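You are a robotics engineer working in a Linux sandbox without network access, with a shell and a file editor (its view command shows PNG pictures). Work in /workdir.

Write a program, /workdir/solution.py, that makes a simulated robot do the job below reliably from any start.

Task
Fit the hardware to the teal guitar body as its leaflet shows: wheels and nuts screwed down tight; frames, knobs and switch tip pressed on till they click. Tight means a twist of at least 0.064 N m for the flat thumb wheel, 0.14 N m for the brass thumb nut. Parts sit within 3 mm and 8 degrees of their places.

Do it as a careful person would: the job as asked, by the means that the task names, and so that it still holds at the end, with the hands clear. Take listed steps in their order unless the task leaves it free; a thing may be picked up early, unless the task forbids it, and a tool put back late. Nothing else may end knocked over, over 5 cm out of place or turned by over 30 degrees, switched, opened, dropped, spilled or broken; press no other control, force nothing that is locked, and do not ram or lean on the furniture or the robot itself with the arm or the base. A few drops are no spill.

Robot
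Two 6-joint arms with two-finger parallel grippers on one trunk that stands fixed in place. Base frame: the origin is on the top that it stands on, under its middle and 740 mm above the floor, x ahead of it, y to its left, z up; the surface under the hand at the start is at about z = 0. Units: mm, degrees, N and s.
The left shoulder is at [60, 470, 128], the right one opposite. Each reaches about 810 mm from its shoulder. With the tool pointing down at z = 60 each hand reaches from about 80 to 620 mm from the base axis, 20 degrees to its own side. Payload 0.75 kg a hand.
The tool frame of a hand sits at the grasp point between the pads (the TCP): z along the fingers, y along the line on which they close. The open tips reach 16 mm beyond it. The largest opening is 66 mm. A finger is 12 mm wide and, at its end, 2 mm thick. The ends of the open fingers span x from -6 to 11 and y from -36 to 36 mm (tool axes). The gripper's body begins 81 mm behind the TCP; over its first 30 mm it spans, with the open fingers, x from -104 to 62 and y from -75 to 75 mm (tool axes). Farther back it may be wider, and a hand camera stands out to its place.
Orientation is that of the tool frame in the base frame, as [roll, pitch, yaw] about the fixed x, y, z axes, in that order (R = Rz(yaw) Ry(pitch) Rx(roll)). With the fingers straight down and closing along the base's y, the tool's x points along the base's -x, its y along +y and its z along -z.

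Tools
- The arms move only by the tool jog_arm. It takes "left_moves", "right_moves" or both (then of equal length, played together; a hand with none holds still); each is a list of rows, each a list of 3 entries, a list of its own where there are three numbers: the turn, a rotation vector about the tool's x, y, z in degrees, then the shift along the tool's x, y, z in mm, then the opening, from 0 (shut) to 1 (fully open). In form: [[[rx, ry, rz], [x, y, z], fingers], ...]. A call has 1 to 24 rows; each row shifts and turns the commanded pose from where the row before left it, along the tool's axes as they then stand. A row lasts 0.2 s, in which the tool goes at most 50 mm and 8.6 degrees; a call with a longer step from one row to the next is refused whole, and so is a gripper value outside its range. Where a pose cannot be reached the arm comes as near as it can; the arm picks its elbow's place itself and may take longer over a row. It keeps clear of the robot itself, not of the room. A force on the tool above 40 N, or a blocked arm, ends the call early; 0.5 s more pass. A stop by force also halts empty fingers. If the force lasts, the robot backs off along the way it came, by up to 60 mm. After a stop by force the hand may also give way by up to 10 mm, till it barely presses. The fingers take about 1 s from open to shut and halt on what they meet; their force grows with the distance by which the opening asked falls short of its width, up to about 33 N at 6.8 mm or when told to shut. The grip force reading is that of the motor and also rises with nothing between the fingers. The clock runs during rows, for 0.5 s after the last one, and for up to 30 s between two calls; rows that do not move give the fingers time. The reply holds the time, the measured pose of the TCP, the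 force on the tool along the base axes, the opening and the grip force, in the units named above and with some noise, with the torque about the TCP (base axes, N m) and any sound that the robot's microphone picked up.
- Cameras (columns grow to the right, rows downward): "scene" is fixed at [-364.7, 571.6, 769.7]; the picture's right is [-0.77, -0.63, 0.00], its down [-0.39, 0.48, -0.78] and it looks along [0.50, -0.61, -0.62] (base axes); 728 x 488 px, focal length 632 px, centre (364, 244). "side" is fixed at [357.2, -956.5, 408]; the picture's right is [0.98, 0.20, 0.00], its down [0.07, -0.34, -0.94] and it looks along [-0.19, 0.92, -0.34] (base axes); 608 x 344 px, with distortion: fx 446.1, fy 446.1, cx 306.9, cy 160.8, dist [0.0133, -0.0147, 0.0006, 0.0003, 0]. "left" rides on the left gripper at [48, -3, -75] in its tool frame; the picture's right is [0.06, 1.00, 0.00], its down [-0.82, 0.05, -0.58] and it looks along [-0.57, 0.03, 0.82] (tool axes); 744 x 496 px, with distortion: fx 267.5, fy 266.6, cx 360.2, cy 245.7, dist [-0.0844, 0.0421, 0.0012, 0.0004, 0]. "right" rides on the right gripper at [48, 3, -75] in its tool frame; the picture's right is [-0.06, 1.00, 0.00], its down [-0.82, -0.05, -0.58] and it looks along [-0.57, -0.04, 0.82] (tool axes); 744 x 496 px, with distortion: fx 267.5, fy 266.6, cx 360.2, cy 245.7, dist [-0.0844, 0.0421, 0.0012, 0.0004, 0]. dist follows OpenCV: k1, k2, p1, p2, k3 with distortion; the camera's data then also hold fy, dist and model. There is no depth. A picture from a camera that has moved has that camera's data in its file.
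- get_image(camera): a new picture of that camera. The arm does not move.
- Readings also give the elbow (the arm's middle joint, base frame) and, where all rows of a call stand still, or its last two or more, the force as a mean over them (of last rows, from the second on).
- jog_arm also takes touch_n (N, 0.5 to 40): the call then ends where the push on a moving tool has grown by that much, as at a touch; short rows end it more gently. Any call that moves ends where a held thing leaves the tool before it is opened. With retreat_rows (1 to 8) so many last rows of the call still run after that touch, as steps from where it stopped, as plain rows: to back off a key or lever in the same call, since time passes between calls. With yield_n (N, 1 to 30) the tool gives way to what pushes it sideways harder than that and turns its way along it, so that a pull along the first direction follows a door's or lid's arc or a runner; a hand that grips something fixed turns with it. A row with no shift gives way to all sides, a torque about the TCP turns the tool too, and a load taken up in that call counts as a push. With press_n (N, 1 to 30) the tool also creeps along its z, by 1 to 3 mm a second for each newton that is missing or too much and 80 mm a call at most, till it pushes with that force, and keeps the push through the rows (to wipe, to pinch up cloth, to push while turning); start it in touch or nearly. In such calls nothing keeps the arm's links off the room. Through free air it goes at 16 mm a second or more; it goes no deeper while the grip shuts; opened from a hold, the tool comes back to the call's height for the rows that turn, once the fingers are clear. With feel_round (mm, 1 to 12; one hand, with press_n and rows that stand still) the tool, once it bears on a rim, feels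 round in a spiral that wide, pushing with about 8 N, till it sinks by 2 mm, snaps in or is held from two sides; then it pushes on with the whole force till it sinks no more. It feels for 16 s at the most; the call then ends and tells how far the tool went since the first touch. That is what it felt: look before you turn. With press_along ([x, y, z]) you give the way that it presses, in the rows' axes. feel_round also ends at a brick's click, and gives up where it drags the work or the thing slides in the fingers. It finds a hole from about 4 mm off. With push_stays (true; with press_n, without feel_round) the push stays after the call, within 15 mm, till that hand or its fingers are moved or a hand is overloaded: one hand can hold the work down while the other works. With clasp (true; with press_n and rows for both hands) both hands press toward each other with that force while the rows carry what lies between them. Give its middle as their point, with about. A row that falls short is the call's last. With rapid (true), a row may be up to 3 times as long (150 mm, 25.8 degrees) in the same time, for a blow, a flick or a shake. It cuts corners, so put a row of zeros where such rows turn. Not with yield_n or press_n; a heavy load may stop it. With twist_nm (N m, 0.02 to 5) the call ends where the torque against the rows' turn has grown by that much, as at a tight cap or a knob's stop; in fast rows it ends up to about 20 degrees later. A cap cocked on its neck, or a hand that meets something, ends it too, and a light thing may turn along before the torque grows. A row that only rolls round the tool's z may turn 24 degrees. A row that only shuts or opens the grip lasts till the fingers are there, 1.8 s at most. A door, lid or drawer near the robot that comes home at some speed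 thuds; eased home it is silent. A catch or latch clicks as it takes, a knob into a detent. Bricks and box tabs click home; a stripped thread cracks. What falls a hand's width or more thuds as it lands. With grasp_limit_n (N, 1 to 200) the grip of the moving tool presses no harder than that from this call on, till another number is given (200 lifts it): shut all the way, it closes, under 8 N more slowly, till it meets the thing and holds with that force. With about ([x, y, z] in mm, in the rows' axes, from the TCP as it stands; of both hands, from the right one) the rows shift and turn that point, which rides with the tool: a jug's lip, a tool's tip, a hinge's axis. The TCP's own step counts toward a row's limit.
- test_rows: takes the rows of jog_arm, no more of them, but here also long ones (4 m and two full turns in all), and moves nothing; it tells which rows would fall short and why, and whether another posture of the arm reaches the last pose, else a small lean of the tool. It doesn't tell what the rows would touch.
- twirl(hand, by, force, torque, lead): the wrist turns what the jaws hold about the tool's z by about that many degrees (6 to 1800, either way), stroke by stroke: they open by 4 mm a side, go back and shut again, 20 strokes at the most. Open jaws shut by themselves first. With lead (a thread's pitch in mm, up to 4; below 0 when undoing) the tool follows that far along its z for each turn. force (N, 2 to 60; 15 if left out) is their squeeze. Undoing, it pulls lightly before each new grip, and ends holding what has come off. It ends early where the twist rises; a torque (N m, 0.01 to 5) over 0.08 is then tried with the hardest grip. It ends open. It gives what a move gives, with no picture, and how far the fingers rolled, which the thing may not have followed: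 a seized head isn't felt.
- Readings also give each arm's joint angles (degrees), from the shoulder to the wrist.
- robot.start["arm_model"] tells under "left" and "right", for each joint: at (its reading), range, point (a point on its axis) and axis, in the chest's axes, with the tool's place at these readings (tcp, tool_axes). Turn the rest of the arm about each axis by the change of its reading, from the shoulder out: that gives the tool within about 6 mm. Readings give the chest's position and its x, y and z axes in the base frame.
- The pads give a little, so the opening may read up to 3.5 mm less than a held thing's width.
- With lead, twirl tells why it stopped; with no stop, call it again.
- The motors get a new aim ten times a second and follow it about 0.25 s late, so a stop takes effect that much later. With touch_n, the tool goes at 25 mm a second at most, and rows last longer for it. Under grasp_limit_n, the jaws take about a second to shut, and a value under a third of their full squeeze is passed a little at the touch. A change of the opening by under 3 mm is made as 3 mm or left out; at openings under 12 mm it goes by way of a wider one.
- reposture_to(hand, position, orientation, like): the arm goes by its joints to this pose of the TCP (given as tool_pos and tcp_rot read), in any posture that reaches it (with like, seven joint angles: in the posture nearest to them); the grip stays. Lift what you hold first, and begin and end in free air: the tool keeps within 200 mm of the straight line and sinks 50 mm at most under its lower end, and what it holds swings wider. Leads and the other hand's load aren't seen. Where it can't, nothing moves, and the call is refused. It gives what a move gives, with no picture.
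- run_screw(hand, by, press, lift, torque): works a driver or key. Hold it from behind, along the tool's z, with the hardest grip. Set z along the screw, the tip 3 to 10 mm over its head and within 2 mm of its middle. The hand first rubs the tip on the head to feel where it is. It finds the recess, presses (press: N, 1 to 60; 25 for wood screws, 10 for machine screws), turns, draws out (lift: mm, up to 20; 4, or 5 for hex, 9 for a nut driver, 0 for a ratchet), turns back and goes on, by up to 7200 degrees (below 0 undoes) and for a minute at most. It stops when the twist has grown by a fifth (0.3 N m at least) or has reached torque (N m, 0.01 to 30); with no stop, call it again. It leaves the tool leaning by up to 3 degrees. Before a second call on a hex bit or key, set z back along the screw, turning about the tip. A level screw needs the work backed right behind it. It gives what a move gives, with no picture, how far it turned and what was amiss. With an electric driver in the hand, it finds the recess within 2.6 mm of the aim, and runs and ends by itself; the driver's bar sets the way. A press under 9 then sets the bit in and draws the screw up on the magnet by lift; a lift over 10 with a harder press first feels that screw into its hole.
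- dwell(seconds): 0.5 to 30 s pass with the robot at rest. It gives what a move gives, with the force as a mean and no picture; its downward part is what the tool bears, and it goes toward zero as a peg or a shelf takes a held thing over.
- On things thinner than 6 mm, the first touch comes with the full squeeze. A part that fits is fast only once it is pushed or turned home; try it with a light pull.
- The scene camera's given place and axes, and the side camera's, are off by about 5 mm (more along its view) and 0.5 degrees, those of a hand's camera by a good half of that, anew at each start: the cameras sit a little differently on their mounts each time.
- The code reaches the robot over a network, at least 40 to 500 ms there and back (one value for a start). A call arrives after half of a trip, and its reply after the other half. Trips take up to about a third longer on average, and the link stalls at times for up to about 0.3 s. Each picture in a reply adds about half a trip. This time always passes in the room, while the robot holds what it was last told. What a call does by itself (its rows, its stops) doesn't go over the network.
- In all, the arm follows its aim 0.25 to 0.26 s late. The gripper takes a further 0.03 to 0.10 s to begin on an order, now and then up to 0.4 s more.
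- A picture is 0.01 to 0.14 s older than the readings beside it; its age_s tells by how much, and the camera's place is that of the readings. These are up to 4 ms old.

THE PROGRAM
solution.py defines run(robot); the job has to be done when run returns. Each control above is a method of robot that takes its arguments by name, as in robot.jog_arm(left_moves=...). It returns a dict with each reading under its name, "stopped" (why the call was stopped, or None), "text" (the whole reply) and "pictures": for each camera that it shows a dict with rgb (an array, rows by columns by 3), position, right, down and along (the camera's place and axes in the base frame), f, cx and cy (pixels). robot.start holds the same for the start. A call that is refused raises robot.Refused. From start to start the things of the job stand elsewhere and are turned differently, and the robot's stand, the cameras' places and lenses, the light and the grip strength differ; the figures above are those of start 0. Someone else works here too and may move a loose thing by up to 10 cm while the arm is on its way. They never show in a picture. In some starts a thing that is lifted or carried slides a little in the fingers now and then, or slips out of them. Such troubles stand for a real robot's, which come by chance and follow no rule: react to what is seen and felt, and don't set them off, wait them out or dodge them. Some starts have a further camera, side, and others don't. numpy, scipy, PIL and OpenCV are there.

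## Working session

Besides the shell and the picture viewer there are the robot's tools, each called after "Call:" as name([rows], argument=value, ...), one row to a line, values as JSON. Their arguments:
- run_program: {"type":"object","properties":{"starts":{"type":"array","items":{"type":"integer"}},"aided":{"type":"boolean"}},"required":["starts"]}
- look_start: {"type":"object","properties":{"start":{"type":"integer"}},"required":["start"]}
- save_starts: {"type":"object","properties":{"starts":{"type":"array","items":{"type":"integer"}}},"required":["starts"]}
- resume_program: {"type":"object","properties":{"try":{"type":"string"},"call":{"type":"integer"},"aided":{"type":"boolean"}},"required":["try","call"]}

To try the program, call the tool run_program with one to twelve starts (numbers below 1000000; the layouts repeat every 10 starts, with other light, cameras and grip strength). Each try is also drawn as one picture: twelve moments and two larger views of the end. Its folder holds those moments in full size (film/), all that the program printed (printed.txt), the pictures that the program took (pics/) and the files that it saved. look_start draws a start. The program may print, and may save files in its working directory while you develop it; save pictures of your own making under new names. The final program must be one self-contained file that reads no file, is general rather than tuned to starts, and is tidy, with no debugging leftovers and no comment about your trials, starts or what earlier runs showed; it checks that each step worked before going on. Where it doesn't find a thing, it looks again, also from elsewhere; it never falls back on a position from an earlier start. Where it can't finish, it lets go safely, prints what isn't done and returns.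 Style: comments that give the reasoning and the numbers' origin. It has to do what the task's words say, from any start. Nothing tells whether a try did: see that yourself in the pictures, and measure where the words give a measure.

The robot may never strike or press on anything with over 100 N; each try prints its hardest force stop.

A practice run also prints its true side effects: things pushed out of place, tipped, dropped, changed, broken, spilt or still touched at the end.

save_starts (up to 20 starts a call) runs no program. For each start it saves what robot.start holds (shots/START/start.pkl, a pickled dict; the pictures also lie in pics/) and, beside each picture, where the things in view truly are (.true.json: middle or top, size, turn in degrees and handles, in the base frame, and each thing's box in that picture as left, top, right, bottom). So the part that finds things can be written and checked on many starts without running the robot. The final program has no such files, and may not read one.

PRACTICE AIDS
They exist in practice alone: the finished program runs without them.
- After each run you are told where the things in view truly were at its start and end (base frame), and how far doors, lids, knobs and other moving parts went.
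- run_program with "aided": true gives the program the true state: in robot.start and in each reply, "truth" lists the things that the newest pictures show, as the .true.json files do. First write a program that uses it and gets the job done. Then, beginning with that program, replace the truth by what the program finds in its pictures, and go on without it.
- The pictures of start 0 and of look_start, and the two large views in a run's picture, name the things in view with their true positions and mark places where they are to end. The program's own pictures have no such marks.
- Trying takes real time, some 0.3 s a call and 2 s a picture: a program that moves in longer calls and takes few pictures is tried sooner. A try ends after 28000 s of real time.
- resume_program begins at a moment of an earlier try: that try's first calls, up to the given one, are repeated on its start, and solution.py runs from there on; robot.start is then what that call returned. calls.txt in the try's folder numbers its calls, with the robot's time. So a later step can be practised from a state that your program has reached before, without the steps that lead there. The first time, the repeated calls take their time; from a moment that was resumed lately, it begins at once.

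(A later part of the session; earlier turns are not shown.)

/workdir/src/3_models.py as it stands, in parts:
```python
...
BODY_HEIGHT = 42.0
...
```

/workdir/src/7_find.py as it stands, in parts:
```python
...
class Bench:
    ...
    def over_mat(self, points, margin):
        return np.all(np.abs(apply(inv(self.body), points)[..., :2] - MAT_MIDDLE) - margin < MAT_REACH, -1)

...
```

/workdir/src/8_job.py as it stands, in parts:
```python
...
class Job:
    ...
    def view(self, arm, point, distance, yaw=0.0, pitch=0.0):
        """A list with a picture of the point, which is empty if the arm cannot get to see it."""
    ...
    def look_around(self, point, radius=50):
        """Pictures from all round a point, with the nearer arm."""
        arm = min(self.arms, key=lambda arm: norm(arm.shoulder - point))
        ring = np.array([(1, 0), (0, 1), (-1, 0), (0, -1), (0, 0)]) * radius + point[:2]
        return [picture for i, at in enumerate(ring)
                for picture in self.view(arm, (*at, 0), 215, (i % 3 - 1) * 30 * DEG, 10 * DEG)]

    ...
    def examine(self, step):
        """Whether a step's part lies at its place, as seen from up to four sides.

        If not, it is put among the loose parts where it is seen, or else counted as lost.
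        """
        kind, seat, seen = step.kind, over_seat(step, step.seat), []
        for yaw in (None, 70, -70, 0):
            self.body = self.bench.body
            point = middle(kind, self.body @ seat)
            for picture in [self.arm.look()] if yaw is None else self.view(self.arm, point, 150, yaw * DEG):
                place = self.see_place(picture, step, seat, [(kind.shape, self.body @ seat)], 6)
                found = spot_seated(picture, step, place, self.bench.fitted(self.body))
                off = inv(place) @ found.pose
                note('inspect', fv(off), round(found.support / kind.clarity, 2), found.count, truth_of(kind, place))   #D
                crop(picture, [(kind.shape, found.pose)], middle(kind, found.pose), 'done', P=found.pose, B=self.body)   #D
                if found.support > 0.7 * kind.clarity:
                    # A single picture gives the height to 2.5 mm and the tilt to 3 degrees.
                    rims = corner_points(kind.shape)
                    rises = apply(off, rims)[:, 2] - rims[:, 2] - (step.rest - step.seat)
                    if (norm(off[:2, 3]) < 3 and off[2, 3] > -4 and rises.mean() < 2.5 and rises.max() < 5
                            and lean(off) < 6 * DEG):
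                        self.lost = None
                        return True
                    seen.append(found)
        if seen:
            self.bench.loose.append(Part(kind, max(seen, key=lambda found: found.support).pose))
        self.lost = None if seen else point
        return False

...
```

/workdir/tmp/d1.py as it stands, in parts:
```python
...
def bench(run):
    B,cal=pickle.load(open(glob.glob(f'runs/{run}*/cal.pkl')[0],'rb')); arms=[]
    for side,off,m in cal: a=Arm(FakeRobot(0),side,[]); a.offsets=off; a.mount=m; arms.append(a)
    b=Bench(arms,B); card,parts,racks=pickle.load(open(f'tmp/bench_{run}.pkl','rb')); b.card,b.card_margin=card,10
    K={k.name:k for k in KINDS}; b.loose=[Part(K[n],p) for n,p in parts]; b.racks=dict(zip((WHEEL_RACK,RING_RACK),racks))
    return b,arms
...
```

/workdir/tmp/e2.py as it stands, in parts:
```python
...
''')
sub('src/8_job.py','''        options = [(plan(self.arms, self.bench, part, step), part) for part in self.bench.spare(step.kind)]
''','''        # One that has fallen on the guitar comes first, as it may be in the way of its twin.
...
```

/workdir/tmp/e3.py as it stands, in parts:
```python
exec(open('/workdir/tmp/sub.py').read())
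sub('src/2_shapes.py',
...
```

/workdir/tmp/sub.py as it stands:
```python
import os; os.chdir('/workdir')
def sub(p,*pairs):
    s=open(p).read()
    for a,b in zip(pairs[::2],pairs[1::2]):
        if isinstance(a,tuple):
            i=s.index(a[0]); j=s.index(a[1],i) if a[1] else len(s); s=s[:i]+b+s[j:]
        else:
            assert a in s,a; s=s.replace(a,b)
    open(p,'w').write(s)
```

View /workdir/tmp/a.png

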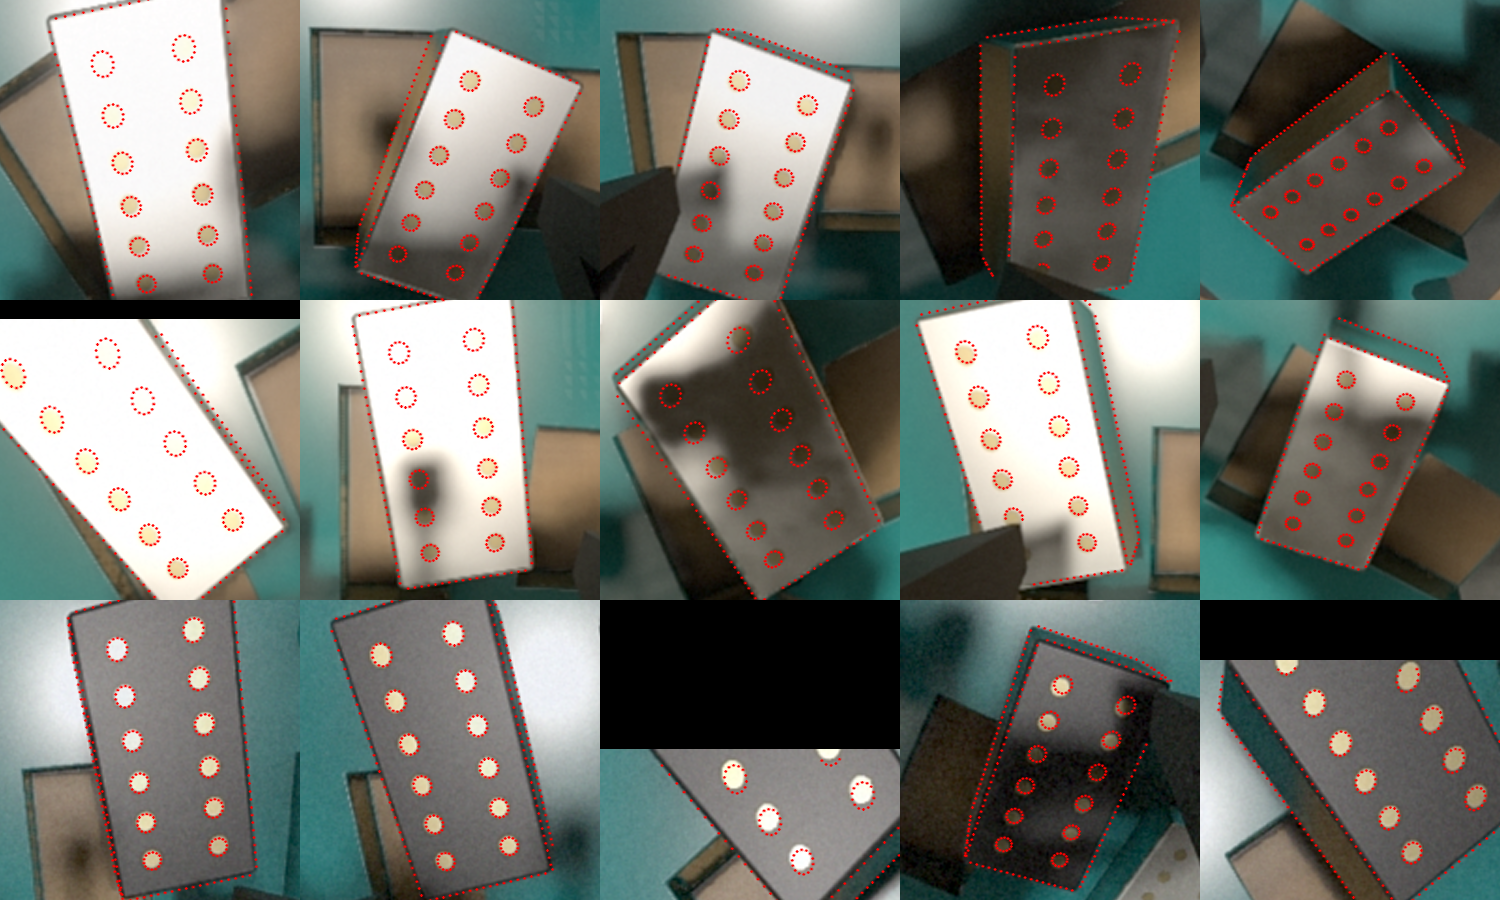

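```bash
cd /workdir; python3 - <<'E'
exec(open('/workdir/tmp/sub.py').read())
sub('src/8_job.py',"        self.lost = None if seen else point\n","        self.lost = None if seen else point + (0, 0, kind.height)\n",
'''        ring = np.array([(1, 0), (0, 1), (-1, 0), (0, -1), (0, 0)]) * radius + point[:2]
''','''        ring = np.array([(1, 0), (0, 1), (-1, 0), (0, -1), (0, 0)]) * radius + point[:2]
        z = BODY_HEIGHT / 2 * self.bench.over_mat(point, 0)
''',"self.view(arm, (*at, 0), 215,","self.view(arm, (*at, z), 215,")
E
for r in 170 171 172 174 175 177 178 179; do echo "== $r"; grep "FAILED\|=====\|\] seek" runs/036_start$r/notes.txt | grep -B2 FAILED | grep -v "^--" | grep "seek\|=====" | cut -c1-200 | sed 's/\.0\b//g'; done | cut -c1-190
```

```text
== 170
[312] seek silver pickup [] T[330, 13] yaw 137 tilt 162 z [30, 86] T[299, 230] yaw -29 tilt 0 z [0, 34]
[392] seek silver pickup [] T[330, 13] yaw 137 tilt 162 z [30, 86] T[299, 230] yaw -29 tilt 0 z [0, 34]
[552] seek black pickup [] T[330, 13] yaw 136 tilt 161 z [30, 87] T[349, -59] yaw -180 tilt 90 z [24, 82]
[632] seek black pickup [] T[330, 13] yaw 136 tilt 161 z [30, 87] T[349, -59] yaw -180 tilt 90 z [24, 82]
[733] ===== 2 pickup frame held 
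[749] ===== 2 pickup frame  
[908] ===== 3 pickup frame  
[930] ===== 3 pickup frame held 
[1361] seek tailpiece [] T[179, -258] yaw 57 tilt 90 z [0, 19]
[1441] seek tailpiece [] T[179, -258] yaw 57 tilt 90 z [0, 19]
[2148] seek pickguard [] T[380, 168] yaw -103 tilt 26 z [0, 46]
[2228] seek pickguard [] T[380, 168] yaw -103 tilt 26 z [0, 46]
[3102] seek black knob [] T[191, -454] yaw -104 tilt 0 z [0, 16] T[245, -258] yaw -179 tilt 0 z [0, 16] T[230, -144] yaw 132 tilt 0 z [44, 60] T[318, -153] yaw 94 t
[3182] seek black knob [] T[191, -454] yaw -104 tilt 0 z [0, 16] T[245, -258] yaw -179 tilt 0 z [0, 16] T[230, -144] yaw 132 tilt 0 z [44, 60] T[318, -153] yaw 94 t
[3346] ===== 16 gold knob held 
[3360] ===== 16 gold knob  
== 171
[358] seek silver pickup [] T[342, 52] yaw 72 tilt 0 z [42, 76] T[203, 268] yaw -9 tilt 0 z [0, 34]
[438] seek silver pickup [] T[342, 52] yaw 72 tilt 0 z [42, 76] T[203, 268] yaw -9 tilt 0 z [0, 34]
[625] ===== 2 pickup frame held 
[634] ===== 2 pickup frame held 
[746] ===== 3 pickup frame held 
[763] ===== 3 pickup frame  
[1269] seek bridge [] T[265, -97] yaw -73 tilt 90 z [42, 56]
[1349] seek bridge [] T[265, -97] yaw -73 tilt 90 z [42, 56]
[2143] seek switch tip [] 
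[2223] seek switch tip [] 
== 172
[1642] ===== 14 black knob  
[1657] seek black knob ['(503.3 -197.6 -0|0 -0 -0)'] T[520, -454] yaw 127 tilt 0 z [0, 16] T[136, -186] yaw -154 tilt 0 z [0, 16] T[504, -198] yaw -88 tilt 25 z [-2
[1724] ===== 16 gold knob  
[1739] seek gold knob ['(503.7 -197.6 0.1|-0 -0.1 -0)'] T[432, -202] yaw 168 tilt 0 z [42, 58] T[248, -49] yaw -65 tilt 0 z [44, 60] T[504, -198] yaw -88 tilt 25 z [-2,
== 174
[291] seek silver pickup [] T[319, 40] yaw -78 tilt 0 z [42, 76] T[263, 373] yaw -59 tilt 0 z [0, 34]
[371] seek silver pickup [] T[319, 40] yaw -78 tilt 0 z [42, 76] T[263, 373] yaw -59 tilt 0 z [0, 34]
[647] ===== 2 pickup frame held 
[663] ===== 2 pickup frame  
[1067] ===== 7 bridge  
[1082] seek bridge ['(323.5 -229.4 0.2|-0 0.1 100.8)'] T[324, -229] yaw -79 tilt 0 z [2, 16]
[1523] ===== 11 pickguard held 
[1538] ===== 11 pickguard  
[1747] ===== 12 switch tip  
[1762] seek switch tip ['(367.9 -220.6 6.3|90 0 -77.4)'] 
== 175
[563] seek pickup frame [] T[362, -41] yaw -82 tilt 17 z [42, 75] T[340, 28] yaw 90 tilt 0 z [42, 51]
[643] seek pickup frame [] T[362, -41] yaw -82 tilt 17 z [42, 75] T[340, 28] yaw 90 tilt 0 z [42, 51]
[1266] seek thumb wheel [] T[303, -104] yaw -55 tilt 0 z [46, 52] T[402, -259] yaw -32 tilt 90 z [-4, 21]
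[1346] seek thumb wheel [] T[303, -104] yaw -55 tilt 0 z [46, 52] T[402, -259] yaw -32 tilt 90 z [-4, 21]
[2117] ===== 11 pickguard  
[2133] seek pickguard ['(513.1 315.2 -1.2|0.4 -0 27.3)'] T[508, 322] yaw -62 tilt 0 z [0, 3]
== 177
[387] seek black pickup [] T[339, 29] yaw -90 tilt 0 z [24, 58] T[303, -36] yaw 99 tilt 0 z [42, 76]
[467] seek black pickup [] T[339, 29] yaw -90 tilt 0 z [24, 58] T[303, -36] yaw 99 tilt 0 z [42, 76]
[612] ===== 3 pickup frame held 
[627] ===== 3 pickup frame  
[1404] seek bridge [] T[264, -363] yaw -61 tilt 90 z [0, 14]
[1484] seek bridge [] T[264, -363] yaw -61 tilt 90 z [0, 14]
[1902] ===== 9 thumb nut held 
[1916] ===== 9 thumb nut held 
[2679] seek black knob [] T[546, -351] yaw -14 tilt 0 z [0, 16] T[268, -444] yaw -33 tilt 0 z [0, 16] T[173, -125] yaw 26 tilt 0 z [0, 16] T[232, -143] yaw -86 tilt
[2759] seek black knob [] T[546, -351] yaw -14 tilt 0 z [0, 16] T[268, -444] yaw -33 tilt 0 z [0, 16] T[173, -125] yaw 26 tilt 0 z [0, 16] T[232, -143] yaw -86 tilt
[2987] ===== 16 gold knob held 
[3006] ===== 16 gold knob  
== 178
[376] seek black pickup [] T[341, 28] yaw 90 tilt 0 z [24, 58] T[270, 49] yaw 124 tilt 22 z [41, 87]
[456] seek black pickup [] T[341, 28] yaw 90 tilt 0 z [24, 58] T[270, 49] yaw 124 tilt 22 z [41, 87]
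[980] ===== 2 pickup frame  
[1001] ===== 2 pickup frame held 
[1182] seek pickup frame [] T[354, 71] yaw -85 tilt 19 z [42, 68] T[376, -6] yaw -68 tilt 21 z [42, 67]
[1262] seek pickup frame [] T[354, 71] yaw -85 tilt 19 z [42, 68] T[376, -6] yaw -68 tilt 21 z [42, 67]
[1603] ===== 7 bridge  
[1628] seek bridge ['(366.6 113.4 -0|-0.2 0.3 89.8)'] T[331, -197] yaw -32 tilt 90 z [42, 56]
[2041] ===== 11 pickguard  
[2056] seek pickguard ['(436.6 332.1 1.4|0.4 -0.8 25.4)'] T[430, 335] yaw -64 tilt 9 z [0, 9]
[2313] seek switch tip [] 
[2328] seek switch tip ['(450.8 -18.1 6.3|90 0 177.5)'] 
[2446] ===== 13 black knob held 
[2465] ===== 13 black knob  
[2671] ===== 15 gold knob held 
[2687] ===== 15 gold knob  
== 179
[801] seek pickup frame [] T[372, 38] yaw -26 tilt 15 z [42, 74] T[340, 28] yaw 89 tilt 0 z [42, 51]
[881] seek pickup frame [] T[372, 38] yaw -26 tilt 15 z [42, 74] T[340, 28] yaw 89 tilt 0 z [42, 51]
[1385] seek tailpiece [] T[148, -119] yaw 3 tilt 76 z [0, 63]
[1465] seek tailpiece [] T[148, -119] yaw 3 tilt 76 z [0, 63]
[1782] ===== 9 thumb nut held 
[1796] ===== 9 thumb nut  
[2159] seek pickguard [] T[337, 157] yaw -100 tilt 18 z [-1, 34]
[2239] seek pickguard [] T[337, 157] yaw -100 tilt 18 z [-1, 34]
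[2527] seek switch tip [] 
[2607] seek switch tip [] 
```

```bash
cd /workdir; ls; cat mk.sh; wc -l src/*
```

```text
__pycache__
dev
mk.sh
old
pics
runs
shots
solution.py
src
start0
tmp
#!/bin/bash
# usage: mk.sh [dev script]  -> builds solution.py (without a script: the final file, with the #D lines stripped)
cd /workdir
if [ -z "$1" ]; then cat src/[0-9]*.py | grep -v '#D$' > solution.py; else cat src/[0-9]*.py dev/harness.py "$@" > solution.py; fi
python3 -m py_compile solution.py && wc -l solution.py
    80 src/1_base.py
   157 src/2_shapes.py
   156 src/3_models.py
   285 src/4_vision.py
   360 src/5_arm.py
   372 src/6_plan.py
   472 src/7_find.py
   619 src/8_job.py
  2501 total
```

```bash
cd /workdir; cat src/7_find*
```

```text
# ---------------------------------------------------------------- finding the parts

class Mosaic:
    """The edges of many pictures, laid into a plan of the bench at any height.

    Only edges that truly lie at that height fall on the same spot in all the pictures.
    """

    CELL, BLUR = 1.5, 1.6
    SLANT = 1.2   # tangent of the steepest slant at which a picture is still used

    def __init__(self, pictures):
        self.pictures = pictures
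        eyes = np.array([picture.camera[:3, 3] for picture in pictures])
        self.corner = (eyes[:, :2] - eyes[:, 2:]).min(0).clip((-100, -560), None)
        far = (eyes[:, :2] + eyes[:, 2:]).max(0).clip(None, (720, 560))
        self.size = tuple(((far - self.corner) / self.CELL).astype(int))
        cells = np.stack(np.meshgrid(*[np.arange(2, n, 4) for n in self.size], indexing="ij"), -1)
        points = np.dstack([self.corner + cells * self.CELL, np.full(cells.shape[:2], 15)])
        views = sum(picture.shows(picture.pixels(points)) & self.steep(points - picture.camera[:3, 3])
                    for picture in pictures)
        self.views = cv2.resize(views.astype(np.float32), self.size[::-1]).clip(1, None)
        edges = []
        for picture, eye in zip(pictures, eyes):
            rays, strength = copy(picture).edge_rays()   # the copy takes its blurred images with it
            steep = self.steep(rays[:, 0])
            edges.append((np.tile(eye, (steep.sum(), 1, 1)), rays[steep, :, :2] / rays[steep, :, 2:],
                          strength[steep]))
        self.eyes, self.slants, self.strengths = map(np.concatenate, zip(*edges))

    def steep(self, rays):
        return norm(rays[..., :2], axis=-1) < -self.SLANT * rays[..., 2]

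    def draw(self, points, steps, weights, size):
        """Two planes with the length of the edges in each cell, by their doubled direction angle."""
        cells = np.round(points / self.CELL).astype(int)
        inside = np.all((cells >= 0) & (cells < size), axis=1)
        values = (weights * (steps @ (1, 1j)) ** 2 / (norm(steps, axis=1) + 1e-9))[inside]
        index = np.ravel_multi_index(cells[inside].T, size)
        return [np.bincount(index, part, np.prod(size)).reshape(size).astype(np.float32)
                for part in (values.real, values.imag)]

    def plan(self, height):
        ends = self.eyes[..., :2] + self.slants * (height - self.eyes[..., 2:]) - self.corner
        planes = self.draw(ends.mean(1), ends[:, 1] - ends[:, 0], self.strengths, self.size)
        planes = [cv2.GaussianBlur(plane / self.views, (0, 0), self.BLUR / self.CELL) for plane in planes]
        return [plane / (np.hypot(*planes) / 0.4).clip(1) for plane in planes]

    def matches(self, shape, rest, period, allowed, count):
        """The poses at which a shape, lying as in rest but shifted and turned, fits the edges best."""
        points, directions = shape.contour(apply(inv(rest), (0, 0, 1e4)), smallest=8)
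        points, directions = apply(rest, points), directions @ rest[:3, :3].T
        height, depth = np.percentile(points[:, 2], 60), 3.5
        if lean(rest) > 0.1:   # on its side it has edges at all heights
            height, depth = min(height, points[:, 2].mean()), 9
        top = np.abs(points[:, 2] - height) < depth
        points, directions = points[top], directions[top]
        across = points[:, :2] / np.abs(points[:, :2]).max(0)
        sides = np.eye(4)[np.c_[across, -across].argmax(1)]
        radius = norm(points[:, :2], axis=1).max()
        half, planes, found = int(radius / self.CELL) + 2, self.plan(height), []
        for yaw in np.arange(0, max(period, 1e-3), min(3.5 / radius, 0.26)):
            at, along = (apply(turn(2, yaw), a)[:, :2] for a in (points, directions))
            pattern = self.draw(at + half * self.CELL, along, 1 / len(at), (2 * half + 1,) * 2)
            score = sum(cv2.filter2D(plane, -1, kernel, borderType=cv2.BORDER_CONSTANT)
                        for plane, kernel in zip(planes, pattern))
            peaks = np.argwhere((score > 0.1) & (score >= 0.9 * cv2.dilate(score, np.ones((5, 5)))))
            peaks = peaks[allowed(self.corner + peaks * self.CELL)]
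            # One long edge can outdo a small part, so the two weakest of its four sides count.
            wanted = (along @ (1, 1j)) ** 2
            uv = (peaks[:, None] + at / self.CELL)[..., ::-1]
            each = lookup(planes[0], uv) * wanted.real + lookup(planes[1], uv) * wanted.imag
            merit = np.sort(each @ sides / sides.sum(0).clip(1), axis=1)[:, :2].mean(1)
            found += [(merit[i], self.corner + peaks[i] * self.CELL, yaw) for i in np.argsort(-merit)[:200]]
        chosen = []
        for merit, at, yaw in sorted(found, key=lambda f: -f[0]):
            # A part on its side looks much the same from either end, so both ends get a chance.
            if all(norm(at - other) > 9 or abs(wrap(yaw - turned)) > 0.45 * period > 1.5
                   for other, turned in chosen):
                chosen.append((at, yaw))
            if len(chosen) == count:
                break
        return [standing(*at, 0, yaw) @ rest for at, yaw in chosen]


def shown(picture, shape, T):
    """The share of a shape's edges that a picture can show."""
    points = shape.contour(apply(inv(T), picture.camera[:3, 3]))[0]
    seen = apply(inv(picture.camera) @ T, points)
    return np.mean((seen[:, 2] > 15) & picture.shows(picture.project(seen)))


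def close_ups(pictures, shape, T):
    """A shape's surroundings in the nearest pictures that show it."""
    rims = apply(T, corner_points(shape))
    near = sorted(pictures, key=lambda picture: norm(picture.camera[:3, 3] - rims.mean(0)))[:8]
    return [picture.window(rims) for picture in near if shown(picture, shape, T) > 0.75][:4]


def headings(pictures, kind, T):
    """The likeliest poses of a squat part on its side, of which a mosaic tells only where it lies."""
    centre, pictures = shift(*middle(kind, T)), close_ups(pictures, kind.shape, T)[:1]
    poses = [centre @ turn(2, yaw * DEG) @ inv(centre) @ T for yaw in range(0, 360, 12)]
    return search(pictures, kind.shape, poses, grid((6, 1), (6, 1), (0, 1)), keep=2) if pictures else []


def appraise(pictures, shape, T):
    """Fit a shape in each of its close-ups: its pose, mean support and the fits."""
    centre, fits = apply(T, corner_points(shape).mean(0)), []
    for picture in close_ups(pictures, shape, T):
        # Away from the guitar, where the arms were surveyed, a picture's pose is some mm off.
        start = search([picture], shape, [T], grid((5, 1), (5, 1), (0, 1)), keep=1)[0]
        fits.append((picture, fit([picture], shape, start, (2, 2, 0.7, 0.01, 0.01, 0.07), (),
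                                  (3, 2, 1.5), pivot=shift(*centre))))
    if not fits:
        return T, 0.0, []
    weights = np.array([f.support for _, f in fits]) + 1e-3
    step = np.average([to_vector(inv(T) @ f.pose) for _, f in fits], 0, weights ** 4)
    return T @ from_vector(step), weights.mean(), fits


def pole_support(fits):
    """How well a fitted pickup's poles show, in the picture that shows them best."""
    poles = [fit([picture], POLES, f.pose, (0.5, 0.5, 0.3, 0.003, 0.003, 0.01), (), (2, 1.5))
             for picture, f in fits]
    return max([found.support for found in poles if found.count > 40], default=0)


def faces(pictures, kind, T):
    """A fallen pickup's pose, rolled about its length to where its sides and its poles fit best."""
    centre = shift(z=kind.height / 2)
    rolled = [T @ centre @ turn(1, angle * DEG) @ inv(centre) for angle in range(0, 360, 90)]
    options = [appraise(pictures, PICKUP, shift(z=underside(kind, T) - underside(kind, P)) @ P)
               for P in rolled]
    return max(options, key=lambda option: option[1] + pole_support(option[2]) / 2)[0]


def tint(picture, shape, T):
    """A shape's colour against the wood round it, as logarithms: brightness, and blue over red."""
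    rims = corner_points(shape)
    centre = rims.mean(0)
    inside = picture.pixels(apply(T, centre + 0.75 * (rims - centre)))
    around = picture.pixels(apply(T, centre) + along_circle(norm(rims - centre, axis=1).max() + 12, 0)[0])
    rgb, wood = (lookup(picture.fine, uv[picture.shows(uv) | ~picture.shows(uv).any()]) + 3
                 for uv in (inside, around))
    rgb = np.log(rgb / np.median(wood, 0))
    return np.percentile(rgb.mean(1), 35), np.median(rgb[:, 2] - rgb[:, 0])


def colour_gap(kind, fits):
    """How unlike the kind a fitted thing looks."""
    if kind.shape is PICKUP:
        if lean(fits[0][1].pose) > 45 * DEG:
            return 0.3
        if pole_support(fits) < 0.55:   # 0.85 or more if it is the right way up
            return 1.0
        # Glare can make a black cover bright, but never over half as bright as its steel poles.
        poles = np.array([points.mean(0) for points, _ in PICKUP.marks])
        cover, steel = ([np.median(lookup(picture.fine, picture.pixels(apply(f.pose, points)))) + 3
                         for picture, f in fits] for points in (poles * (0, 1, 1), poles))
        return float((np.mean(np.divide(cover, steel)) > 0.7) != (kind is SILVER_PICKUP))
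    tints = np.array([tint(picture, kind.shape, f.pose) for picture, f in fits])
    if kind is SWITCH_TIP:
        # Cream lies between the wood (0 to 0.06) and steel (over 0.4).  Upright, it shows its shady side.
        bright, blue = kind.colour if lean(fits[0][1].pose) > 45 * DEG else (0.1, 0.18)
        return 3 * abs(np.median(tints[:, 1]) - blue) + (tints[:, 0].max() < bright - 0.25)
    # Glare bleaches brass, so the yellowest view counts.
    return (0.3 * abs(tints[:, 0].mean().clip(BLACK[0], SILVER[0]) - kind.colour[0])
            + abs(tints[:, 1].min().clip(-0.3, 0.4) - np.clip(kind.colour[1], -0.3, 0.4)))


def teal_share(kind, fits):
    """How much of a fitted thing is the guitar's lacquer, seen between things that stand on it."""
    rims = corner_points(kind.shape)
    inner = rims + 0.25 * (rims.mean(0) - rims)
    rgb = np.vstack([lookup(picture.fine, picture.pixels(apply(f.pose, inner))) for picture, f in fits])
    return np.mean(tealness(*rgb.T) > 0.8)


def rests(kind, odd, fallen):
    """The ways in which a part may lie: its pose, the turn after which it looks the same, its floor.

    The odd ones are turned over, half on a rack's edge and, if it has fallen from that high, on the guitar.
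    """
    usual, period = np.eye(4), 0 if kind.spins == ROUND else 2 * np.pi / kind.spins
    if kind is SWITCH_TIP:
        usual, period = lying(kind), 2 * np.pi
    if not odd:
        return [(shift(z=z) @ usual, period, min(z, BOARD)) for z in {0, BOARD, BOARD + kind.perch}]
    # A small part that does not roll may also come to lie on the frames and the pickguard, or on
    # the pickups and the tailpiece.
    tops = BODY_HEIGHT + np.array((0, 10, 16) if period == 0 else (0,))
    ways = [(shift(z=z) @ usual, period, z) for z in tops]
    others = []
    if kind.shape is PICKUP and fallen > 0:
        others = [(resting(kind, turn(1, np.pi)), np.pi), (lying(kind), np.pi)]
    if kind.spins == ROUND and kind.height > 5:
        others = [(np.eye(4), 0) if kind is SWITCH_TIP else (lying(kind), 2 * np.pi)]
        ways += [(resting(kind, turn(0, angle * DEG) @ usual), 2 * np.pi, BOARD)
                 for angle in ((-20, 20) if kind is SWITCH_TIP else (18, 32))]
    ways += [(shift(z=z) @ other, period, z) for other, period in others for z in (0, BOARD, BODY_HEIGHT)]
    return [way for way in ways if fallen > BODY_HEIGHT or way[2] < BODY_HEIGHT]


def spot(picture, kind, T, reach, floors):
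    """Fit a part that lies within reach of the pose T, in a picture from close by.

    floors are the heights of what it may lie on; with more than one it may also be tilted.
    """
    centre, upright = shift(*middle(kind, T)), flat(T)
    if kind.spins < ROUND:
        fans = [np.arange(-0.6 * reach, 0.6 * reach + 1, 2)]
    elif upright:
        fans = [[0]]
    else:
        fan = np.arange(-90, 90, 10) if reach > 5 else np.zeros(1)
        fans = [fan, fan + 180]
    lifts = np.subtract(floors, underside(kind, T)) if reach > 5 else [0]
    spin = 1e-4 if kind.spins == ROUND and upright else 0.1

    def refit(P, tilt):
        for _ in range(2):
            found = fit([picture], kind.shape, P, (4, 4, 1.2, tilt, tilt, spin),
                        pivot=shift(*middle(kind, P)))
            if upright and tilt < 0.1:
                break
            P = found.pose
        return found

    def merit(found):
        # A part on its side looks much the same from either end, and one picture hardly tells how
        # high it lies.  So it takes clear proof to turn it round, or to put it on another floor.
        turned = found.pose[:3, 2] @ T[:3, 2] < np.cos(35 * DEG)
        moved = len(floors) > 1 and abs(middle(kind, found.pose)[2] - centre[2, 3]) > 4.5
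        return found.support - 0.1 * turned - 0.2 * moved

    starts = []
    for fan, z in product(fans, lifts):
        poses = [shift(z=z) @ centre @ turn(2, yaw * DEG) @ inv(centre) @ T for yaw in fan]
        starts += search([picture], kind.shape, poses, grid((reach, 0.8), (reach, 0.8), (0, 1)), keep=5)
    best = max((refit(start, 0.01) for start in starts), key=merit)
    if len(floors) > 1 and best.support < 0.75:
        tilted = max((refit(start, 0.2) for start in starts), key=merit)
        return tilted if merit(tilted) > merit(best) + 0.15 else best
    return best


def squared(kind, grip):
    """A part's pose in the tool's axes once the jaws have squared it up and centred it."""
    centre, axes = middle(kind, grip), grip[:3, :3].T
    across = max([*axes, *-axes], key=lambda axis: axis[1])
    if kind.spins == ROUND:
        across = (0, 1, 0) - axes[2, 1] * axes[2]
    righting = Rotation.align_vectors([(0, 1, 0)], [across])[0].as_matrix()
    return pose(righting, centre * (1, 0, 1)) @ shift(*-centre) @ grip


def spot_in_hand(pictures, kind, grip):
    """Fit a held part, in the tool's axes.  It can only slide down, or turn about the closing line."""
    down = -pictures[-1].tool[2, :3]
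    pads = shift(*PAD) @ turn(1, np.arctan2(down[0], down[2]))
    pictures = [copy(picture) for picture in pictures]
    for picture in pictures:
        picture.camera = picture.arm.mount
    spread = np.array([0.7, 0.3, 1.6, 0.015, 0.03, 0.1 if kind is PICKGUARD else 0.015])
    spread /= np.sqrt(len(pictures))   # they all show it from one side, and so err alike
    best = fit(pictures, kind.shape, grip, spread, pivot=pads)
    if best.support < 0.9:
        poses = [pads @ turn(1, a * DEG) @ inv(pads) @ grip for a in range(-24, 25, 4)]
        far = max((fit(pictures, kind.shape, T, spread * (2, 1, 1, 1, 3, 1), pivot=pads)
                   for T in search(pictures, kind.shape, poses, grid((9, 0.7), (0, 1), (9, 0.7)))),
                  key=lambda f: f.support)
        if far.support > best.support + max(0.08, 0.4 * (1 - best.support)):
            best = far
    if kind.shape is PICKUP:
        # Glare shifts the rounded edges of a cover by up to 2 mm; the poles in its top are sharp.
        return best._replace(pose=fit(pictures, POLES, best.pose, spread, (), (3, 2, 1.5), pads).pose)
    return best


def spot_seated(picture, step, place, others):
    """Fit a part at its place: home, or caught higher up, level or tipped."""
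    kind, heights = step.kind, np.arange(0, step.entry - step.seat + 2, 3)
    home = fit([picture], kind.shape, place, (1, 1, 2, 0.04, 0.04, 0.03), others)
    if home.support > 0.9 * kind.clarity:
        return home
    angles = (-16, -8, 8, 16) if kind.height < kind.width else ()   # a tall part would have toppled
    tips = [np.eye(4)] + [turn(axis, angle * DEG) for axis in (0, 1) for angle in angles]
    poses = [shift(z=z) @ place @ tip for z in heights for tip in tips]
    caught = max((fit([picture], kind.shape, T, (2, 2, 2, 0.1, 0.1, 0.05), others)
                  for T in search([picture], kind.shape, poses, grid((4, 1), (4, 1), (0, 1)), keep=5)),
                 key=lambda f: f.support)
    return caught if caught.support > home.support + 0.15 else home


def spot_body(picture, body, fitted, others, reach=0):
    """Fit the body near a pose.  fitted are the parts on it, in its axes; others may hide some of it."""
    # From close by little of the outline shows, and that alone would let the fit slide along it.
    whole, starts = Assembly(BODY, fitted), [body]
    if reach:
        starts += search([picture], whole, [body @ turn(2, a * DEG) for a in range(-4, 5)],
                         grid((reach, 1), (reach, 1), (0, 1)), blur=1.5, keep=2)
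    return max((fit([picture], whole, T, (3, 3, 2, 0.01, 0.01, 0.02), others, (5, 3, 2, 1.5))
                for T in starts), key=lambda f: f.support)


def spot_body_roughly(picture, start, others=()):
    return fit([picture], BODY, start, [10] * 3 + [0.07] * 3, others, (16, 12, 8, 5, 3, 2, 1.5))


def disc(radius, at):
    return along_circle(radius, 0, at)[0][:, :2]


class Part:
    def __init__(self, kind, pose):
        self.kind, self.pose = kind, pose


class Bench:
    """What is known to be where."""

    def __init__(self, arms, body):
        self.body, self.loose, self.done, self.racks = body, [], [], {}
        self.doubted = []     # the parts that seemed to be somewhere from afar, but not from close by
        self.missed = []      # the tool poses from which the hand failed to see or to take a part
        self.fallen = {}      # the kinds of which one has gone missing, and the greatest height of that
        # Till the leaflet has been found, all the bench behind the guitar is left alone.
        self.card, self.card_margin = standing(*apply(body, (175, 60, 0))[:2], 0), 90
        angles = (np.arange(8) + 0.5) * np.pi / 4
        octagon = 110 * np.c_[np.cos(angles), np.sin(angles)]
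        # The robot's trunk and the arms' feet, and the other jobs that lie left and right of this one.
        self.fixtures = [(75, disc(48, (0, 0))), (500, disc(30, (-15, 0))),
                         (40, rectangle(1000, 400, (300, 675))), (300, rectangle(300, 400, (660, 700))),
                         (100, rectangle(1000, 300, (300, -750)))]
        for arm in arms:
            self.fixtures += [(14, octagon + arm.shoulder[:2]), (300, disc(66, arm.shoulder[:2]))]

    def seat(self, step, body=None):
        return (self.body if body is None else body) @ standing(*step.at, step.seat, step.yaw)

    def fitted(self, body=None, without=None):
        return [(step.kind.shape, self.seat(step, body)) for step in self.done if step is not without]

    def spare(self, kind):
        return [part for part in self.loose if part.kind is kind]

    def doubts(self, kind, T):
        return sum(part.kind is kind and norm(middle(kind, T) - middle(kind, part.pose)) < 10
                   for part in self.doubted)

    def mistrust(self, tools):
        """A cost for each of an array of tool poses, so that a failed grip is next tried from elsewhere."""
        return 5.0 * sum((1 - apart(tools, T) / (40 * DEG)).clip(0) for T in self.missed)

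    def over_mat(self, points, margin):
        return np.all(np.abs(apply(inv(self.body), points)[..., :2] - MAT_MIDDLE) - margin < MAT_REACH, -1)

    def slab(self):
        return BODY_HEIGHT, apply(self.body, body_outline(6)[0])[:, :2]

    def terrain(self, without=None, racks=True):
        things = [(BODY, self.body)] + self.fitted()
        things += [(part.kind.shape, part.pose) for part in self.loose if part is not without]
        things += [(rack if racks else Shape(rack.solids[:1]), T) for rack, T in self.racks.items()]
        found = [column for thing in things for column in columns(*thing)]
        found.append(self.slab())
        # The leaflet leans back as a staircase; the wall stands 400 mm behind the body's origin.
        for depth in range(0, 160, 10):
            strip = rectangle(200 - depth, CARD_WIDTH + 2 * self.card_margin, (100 + depth / 2, 0))
            outline = apply(self.card, np.c_[strip, np.zeros(4)])[:, :2]
            found.append(((depth + 15) * np.tan(CARD_SLOPE), outline))
        found.append((500, rectangle(400, 1800, (self.body[0, 3] + 600, 0))))
        return Terrain(self.fixtures + found)

    def find_card(self, pictures):
        starts = [self.card @ turn(2, yaw * DEG) @ turn(1, -CARD_SLOPE) for yaw in np.arange(-9, 10, 1.5)]
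        best = max((fit(pictures, CARD, T, (20, 20, 2, 0.003, 0.003, 0.1), (), (8, 5, 3, 2), shift(*T[:3, 3]))
                    for T in search(pictures, CARD, starts, grid((75, 3), (120, 3), (0, 1)), blur=2.5)),
                   key=lambda f: f.support)
        if best.support > 0.35:
            self.card, self.card_margin = standing(*best.pose[:2, 3], 0, heading(best.pose)), 10

    def floors(self, part):
        """The heights at which a part may lie: at a rack it may be beside it, on its board or perched."""
        floor, terrain = underside(part.kind, part.pose), self.terrain(without=part, racks=False)
        rims = apply(part.pose, corner_points(part.kind.shape))
        heights = [z for z in {0, BOARD, BOARD + part.kind.perch}
                   if terrain.at(terrain.offers(min(z, BOARD)), rims).any() and abs(z - floor) < 9]
        return heights or [floor]

    def missing(self, kind):
        return sum(step.kind is kind and step not in self.done for step in STEPS) - len(self.spare(kind))

    def find_parts(self, pictures, last_resort=False):
        """Find the racks in the pictures, and add the missing parts that they show to the loose ones."""
        if not pictures:
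            return
        for part in list(self.loose):
            # One that someone has moved, or that a finger has pushed aside, is found anew.
            _, support, fits = appraise(pictures, part.kind.shape, part.pose)
            if len(fits) > 2 and support < 0.55 * part.kind.clarity:
                note('   gone', part.kind.name, fmt(part.pose), round(support / part.kind.clarity, 2))   #D
                self.loose.remove(part)
        mosaic = Mosaic(pictures)
        for rack in (WHEEL_RACK, RING_RACK):
            self.find_rack(rack, mosaic)
        # From afar a true part mostly has three quarters of its clarity or more, other things about 0.6.
        # As a last resort those get a close look too.
        for odd, least in [(False, 0.68), (True, 0.68)] + [(False, 0.58)] * last_resort:
            for kind in KINDS:
                if self.missing(kind) > 0:
                    self.find_kind(kind, mosaic, odd, least)

    def find_rack(self, rack, mosaic):
        terrain = self.terrain(racks=False)
        for T in mosaic.matches(rack, np.eye(4), np.pi, lambda at: terrain.at(terrain.heights, at) < 25, 2):
            T, support, _ = appraise(mosaic.pictures, rack, T)
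            note('   rack', fmt(T), round(support, 2), len(_))   #D
            clear = np.median(terrain.at(terrain.near, apply(T, rack.solids[0].top[0]))) < 10
            if clear and support > (0.75 if rack in self.racks else 0.62):
                self.racks[rack] = standing(*T[:2, 3], 0, heading(T))
                return

    def known(self):
        """A height map of the posts and the known parts, grown by 5 mm: no other part can be in them."""
        things = [(BODY, self.body)] + self.fitted() + [(part.kind.shape, part.pose) for part in self.loose]
        parts = Terrain([column for thing in things for column in columns(*thing)])
        return parts.grown(parts.heights, 5)

    def find_kind(self, kind, mosaic, odd, least):
        terrain, known, found = self.terrain(racks=False), self.known(), []
        bare = Terrain([self.slab()] + [columns(rack, T)[0] for rack, T in self.racks.items()])
        for rest, period, floor in rests(kind, odd, self.fallen.get(kind, 0)):
            allowed = (bare if floor in (BOARD, BODY_HEIGHT) else terrain).offers(floor)
            grounds = [floor]   # what may be under it
            if floor == BOARD and (len(self.racks) < 2 or underside(kind, rest) < 1):
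                grounds.append(0)   # it is on a rack that has not been found, or half on one
            if floor == BOARD and len(self.racks) < 2:
                allowed |= terrain.offers(0)
            # A part may lie on something as flat as the switch ring; what stands on a pot is a fitted knob.
            allowed &= known < floor + (3.5 if floor <= BODY_HEIGHT else 1.5)
            count = 14 if kind is SWITCH_TIP and not odd else 6   # the tip has few edges to stand out by
            poses = mosaic.matches(kind.shape, rest, period, lambda at: terrain.at(allowed, at), count)
            if kind.shape is PICKUP and odd:
                poses = [faces(mosaic.pictures, kind, T) for T in poses]
            elif kind is not SWITCH_TIP and lean(rest) > 45 * DEG:
                poses = [P for T in poses for P in headings(mosaic.pictures, kind, T)]
            for T in poses:
                T, support, fits = appraise(mosaic.pictures, kind.shape, T)
                merit = support / kind.clarity - 0.2 * max(self.doubts(kind, T) - 1, 0)
                if merit > least:
                    # Colours are judged against the wood, which a part that fell on the mat is far from.
                    on_mat = kind in self.fallen and kind.shape is not PICKUP and self.over_mat(T[:3, 3], 15)
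                    gap = 1.5 * teal_share(kind, fits) if on_mat else colour_gap(kind, fits)
                    # At a wrong height the pictures disagree about where it is.
                    scatter = norm(np.std([middle(kind, f.pose) for _, f in fits], 0))
                    # At a rack's edge both heights fit, and the rack's outline has to decide.
                    under = bare.at(bare.heights, apply(T, corner_points(kind.shape)))
                    merit -= 0.15 * (floor <= BOARD and BOARD * (np.mean(under > 0) > 0.3) not in grounds)
                    note('   cand', kind.name, fmt(T), round(merit, 2), round(gap, 2), round(scatter, 1), len(fits))   #D
                    found += [(merit - gap / 2 - scatter / 20, T)] if gap < 0.55 else []
        for _, T in sorted(found, key=lambda f: -f[0]):
            rims = apply(T, corner_points(kind.shape))
            # A frame's edges can pass for those of a pickup that lies across it.
            core = rims.mean(0) + (rims - rims.mean(0)) * (0.5 if kind.shape is PICKUP else 0)
            at_rims, at_core = terrain.at(known, [rims, core]) > rims[:, 2].min() + 4.5
            if self.missing(kind) > 0 and at_rims.mean() < 0.5 and not at_core.any():
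                self.loose.append(Part(kind, T))
                known = self.known()
```

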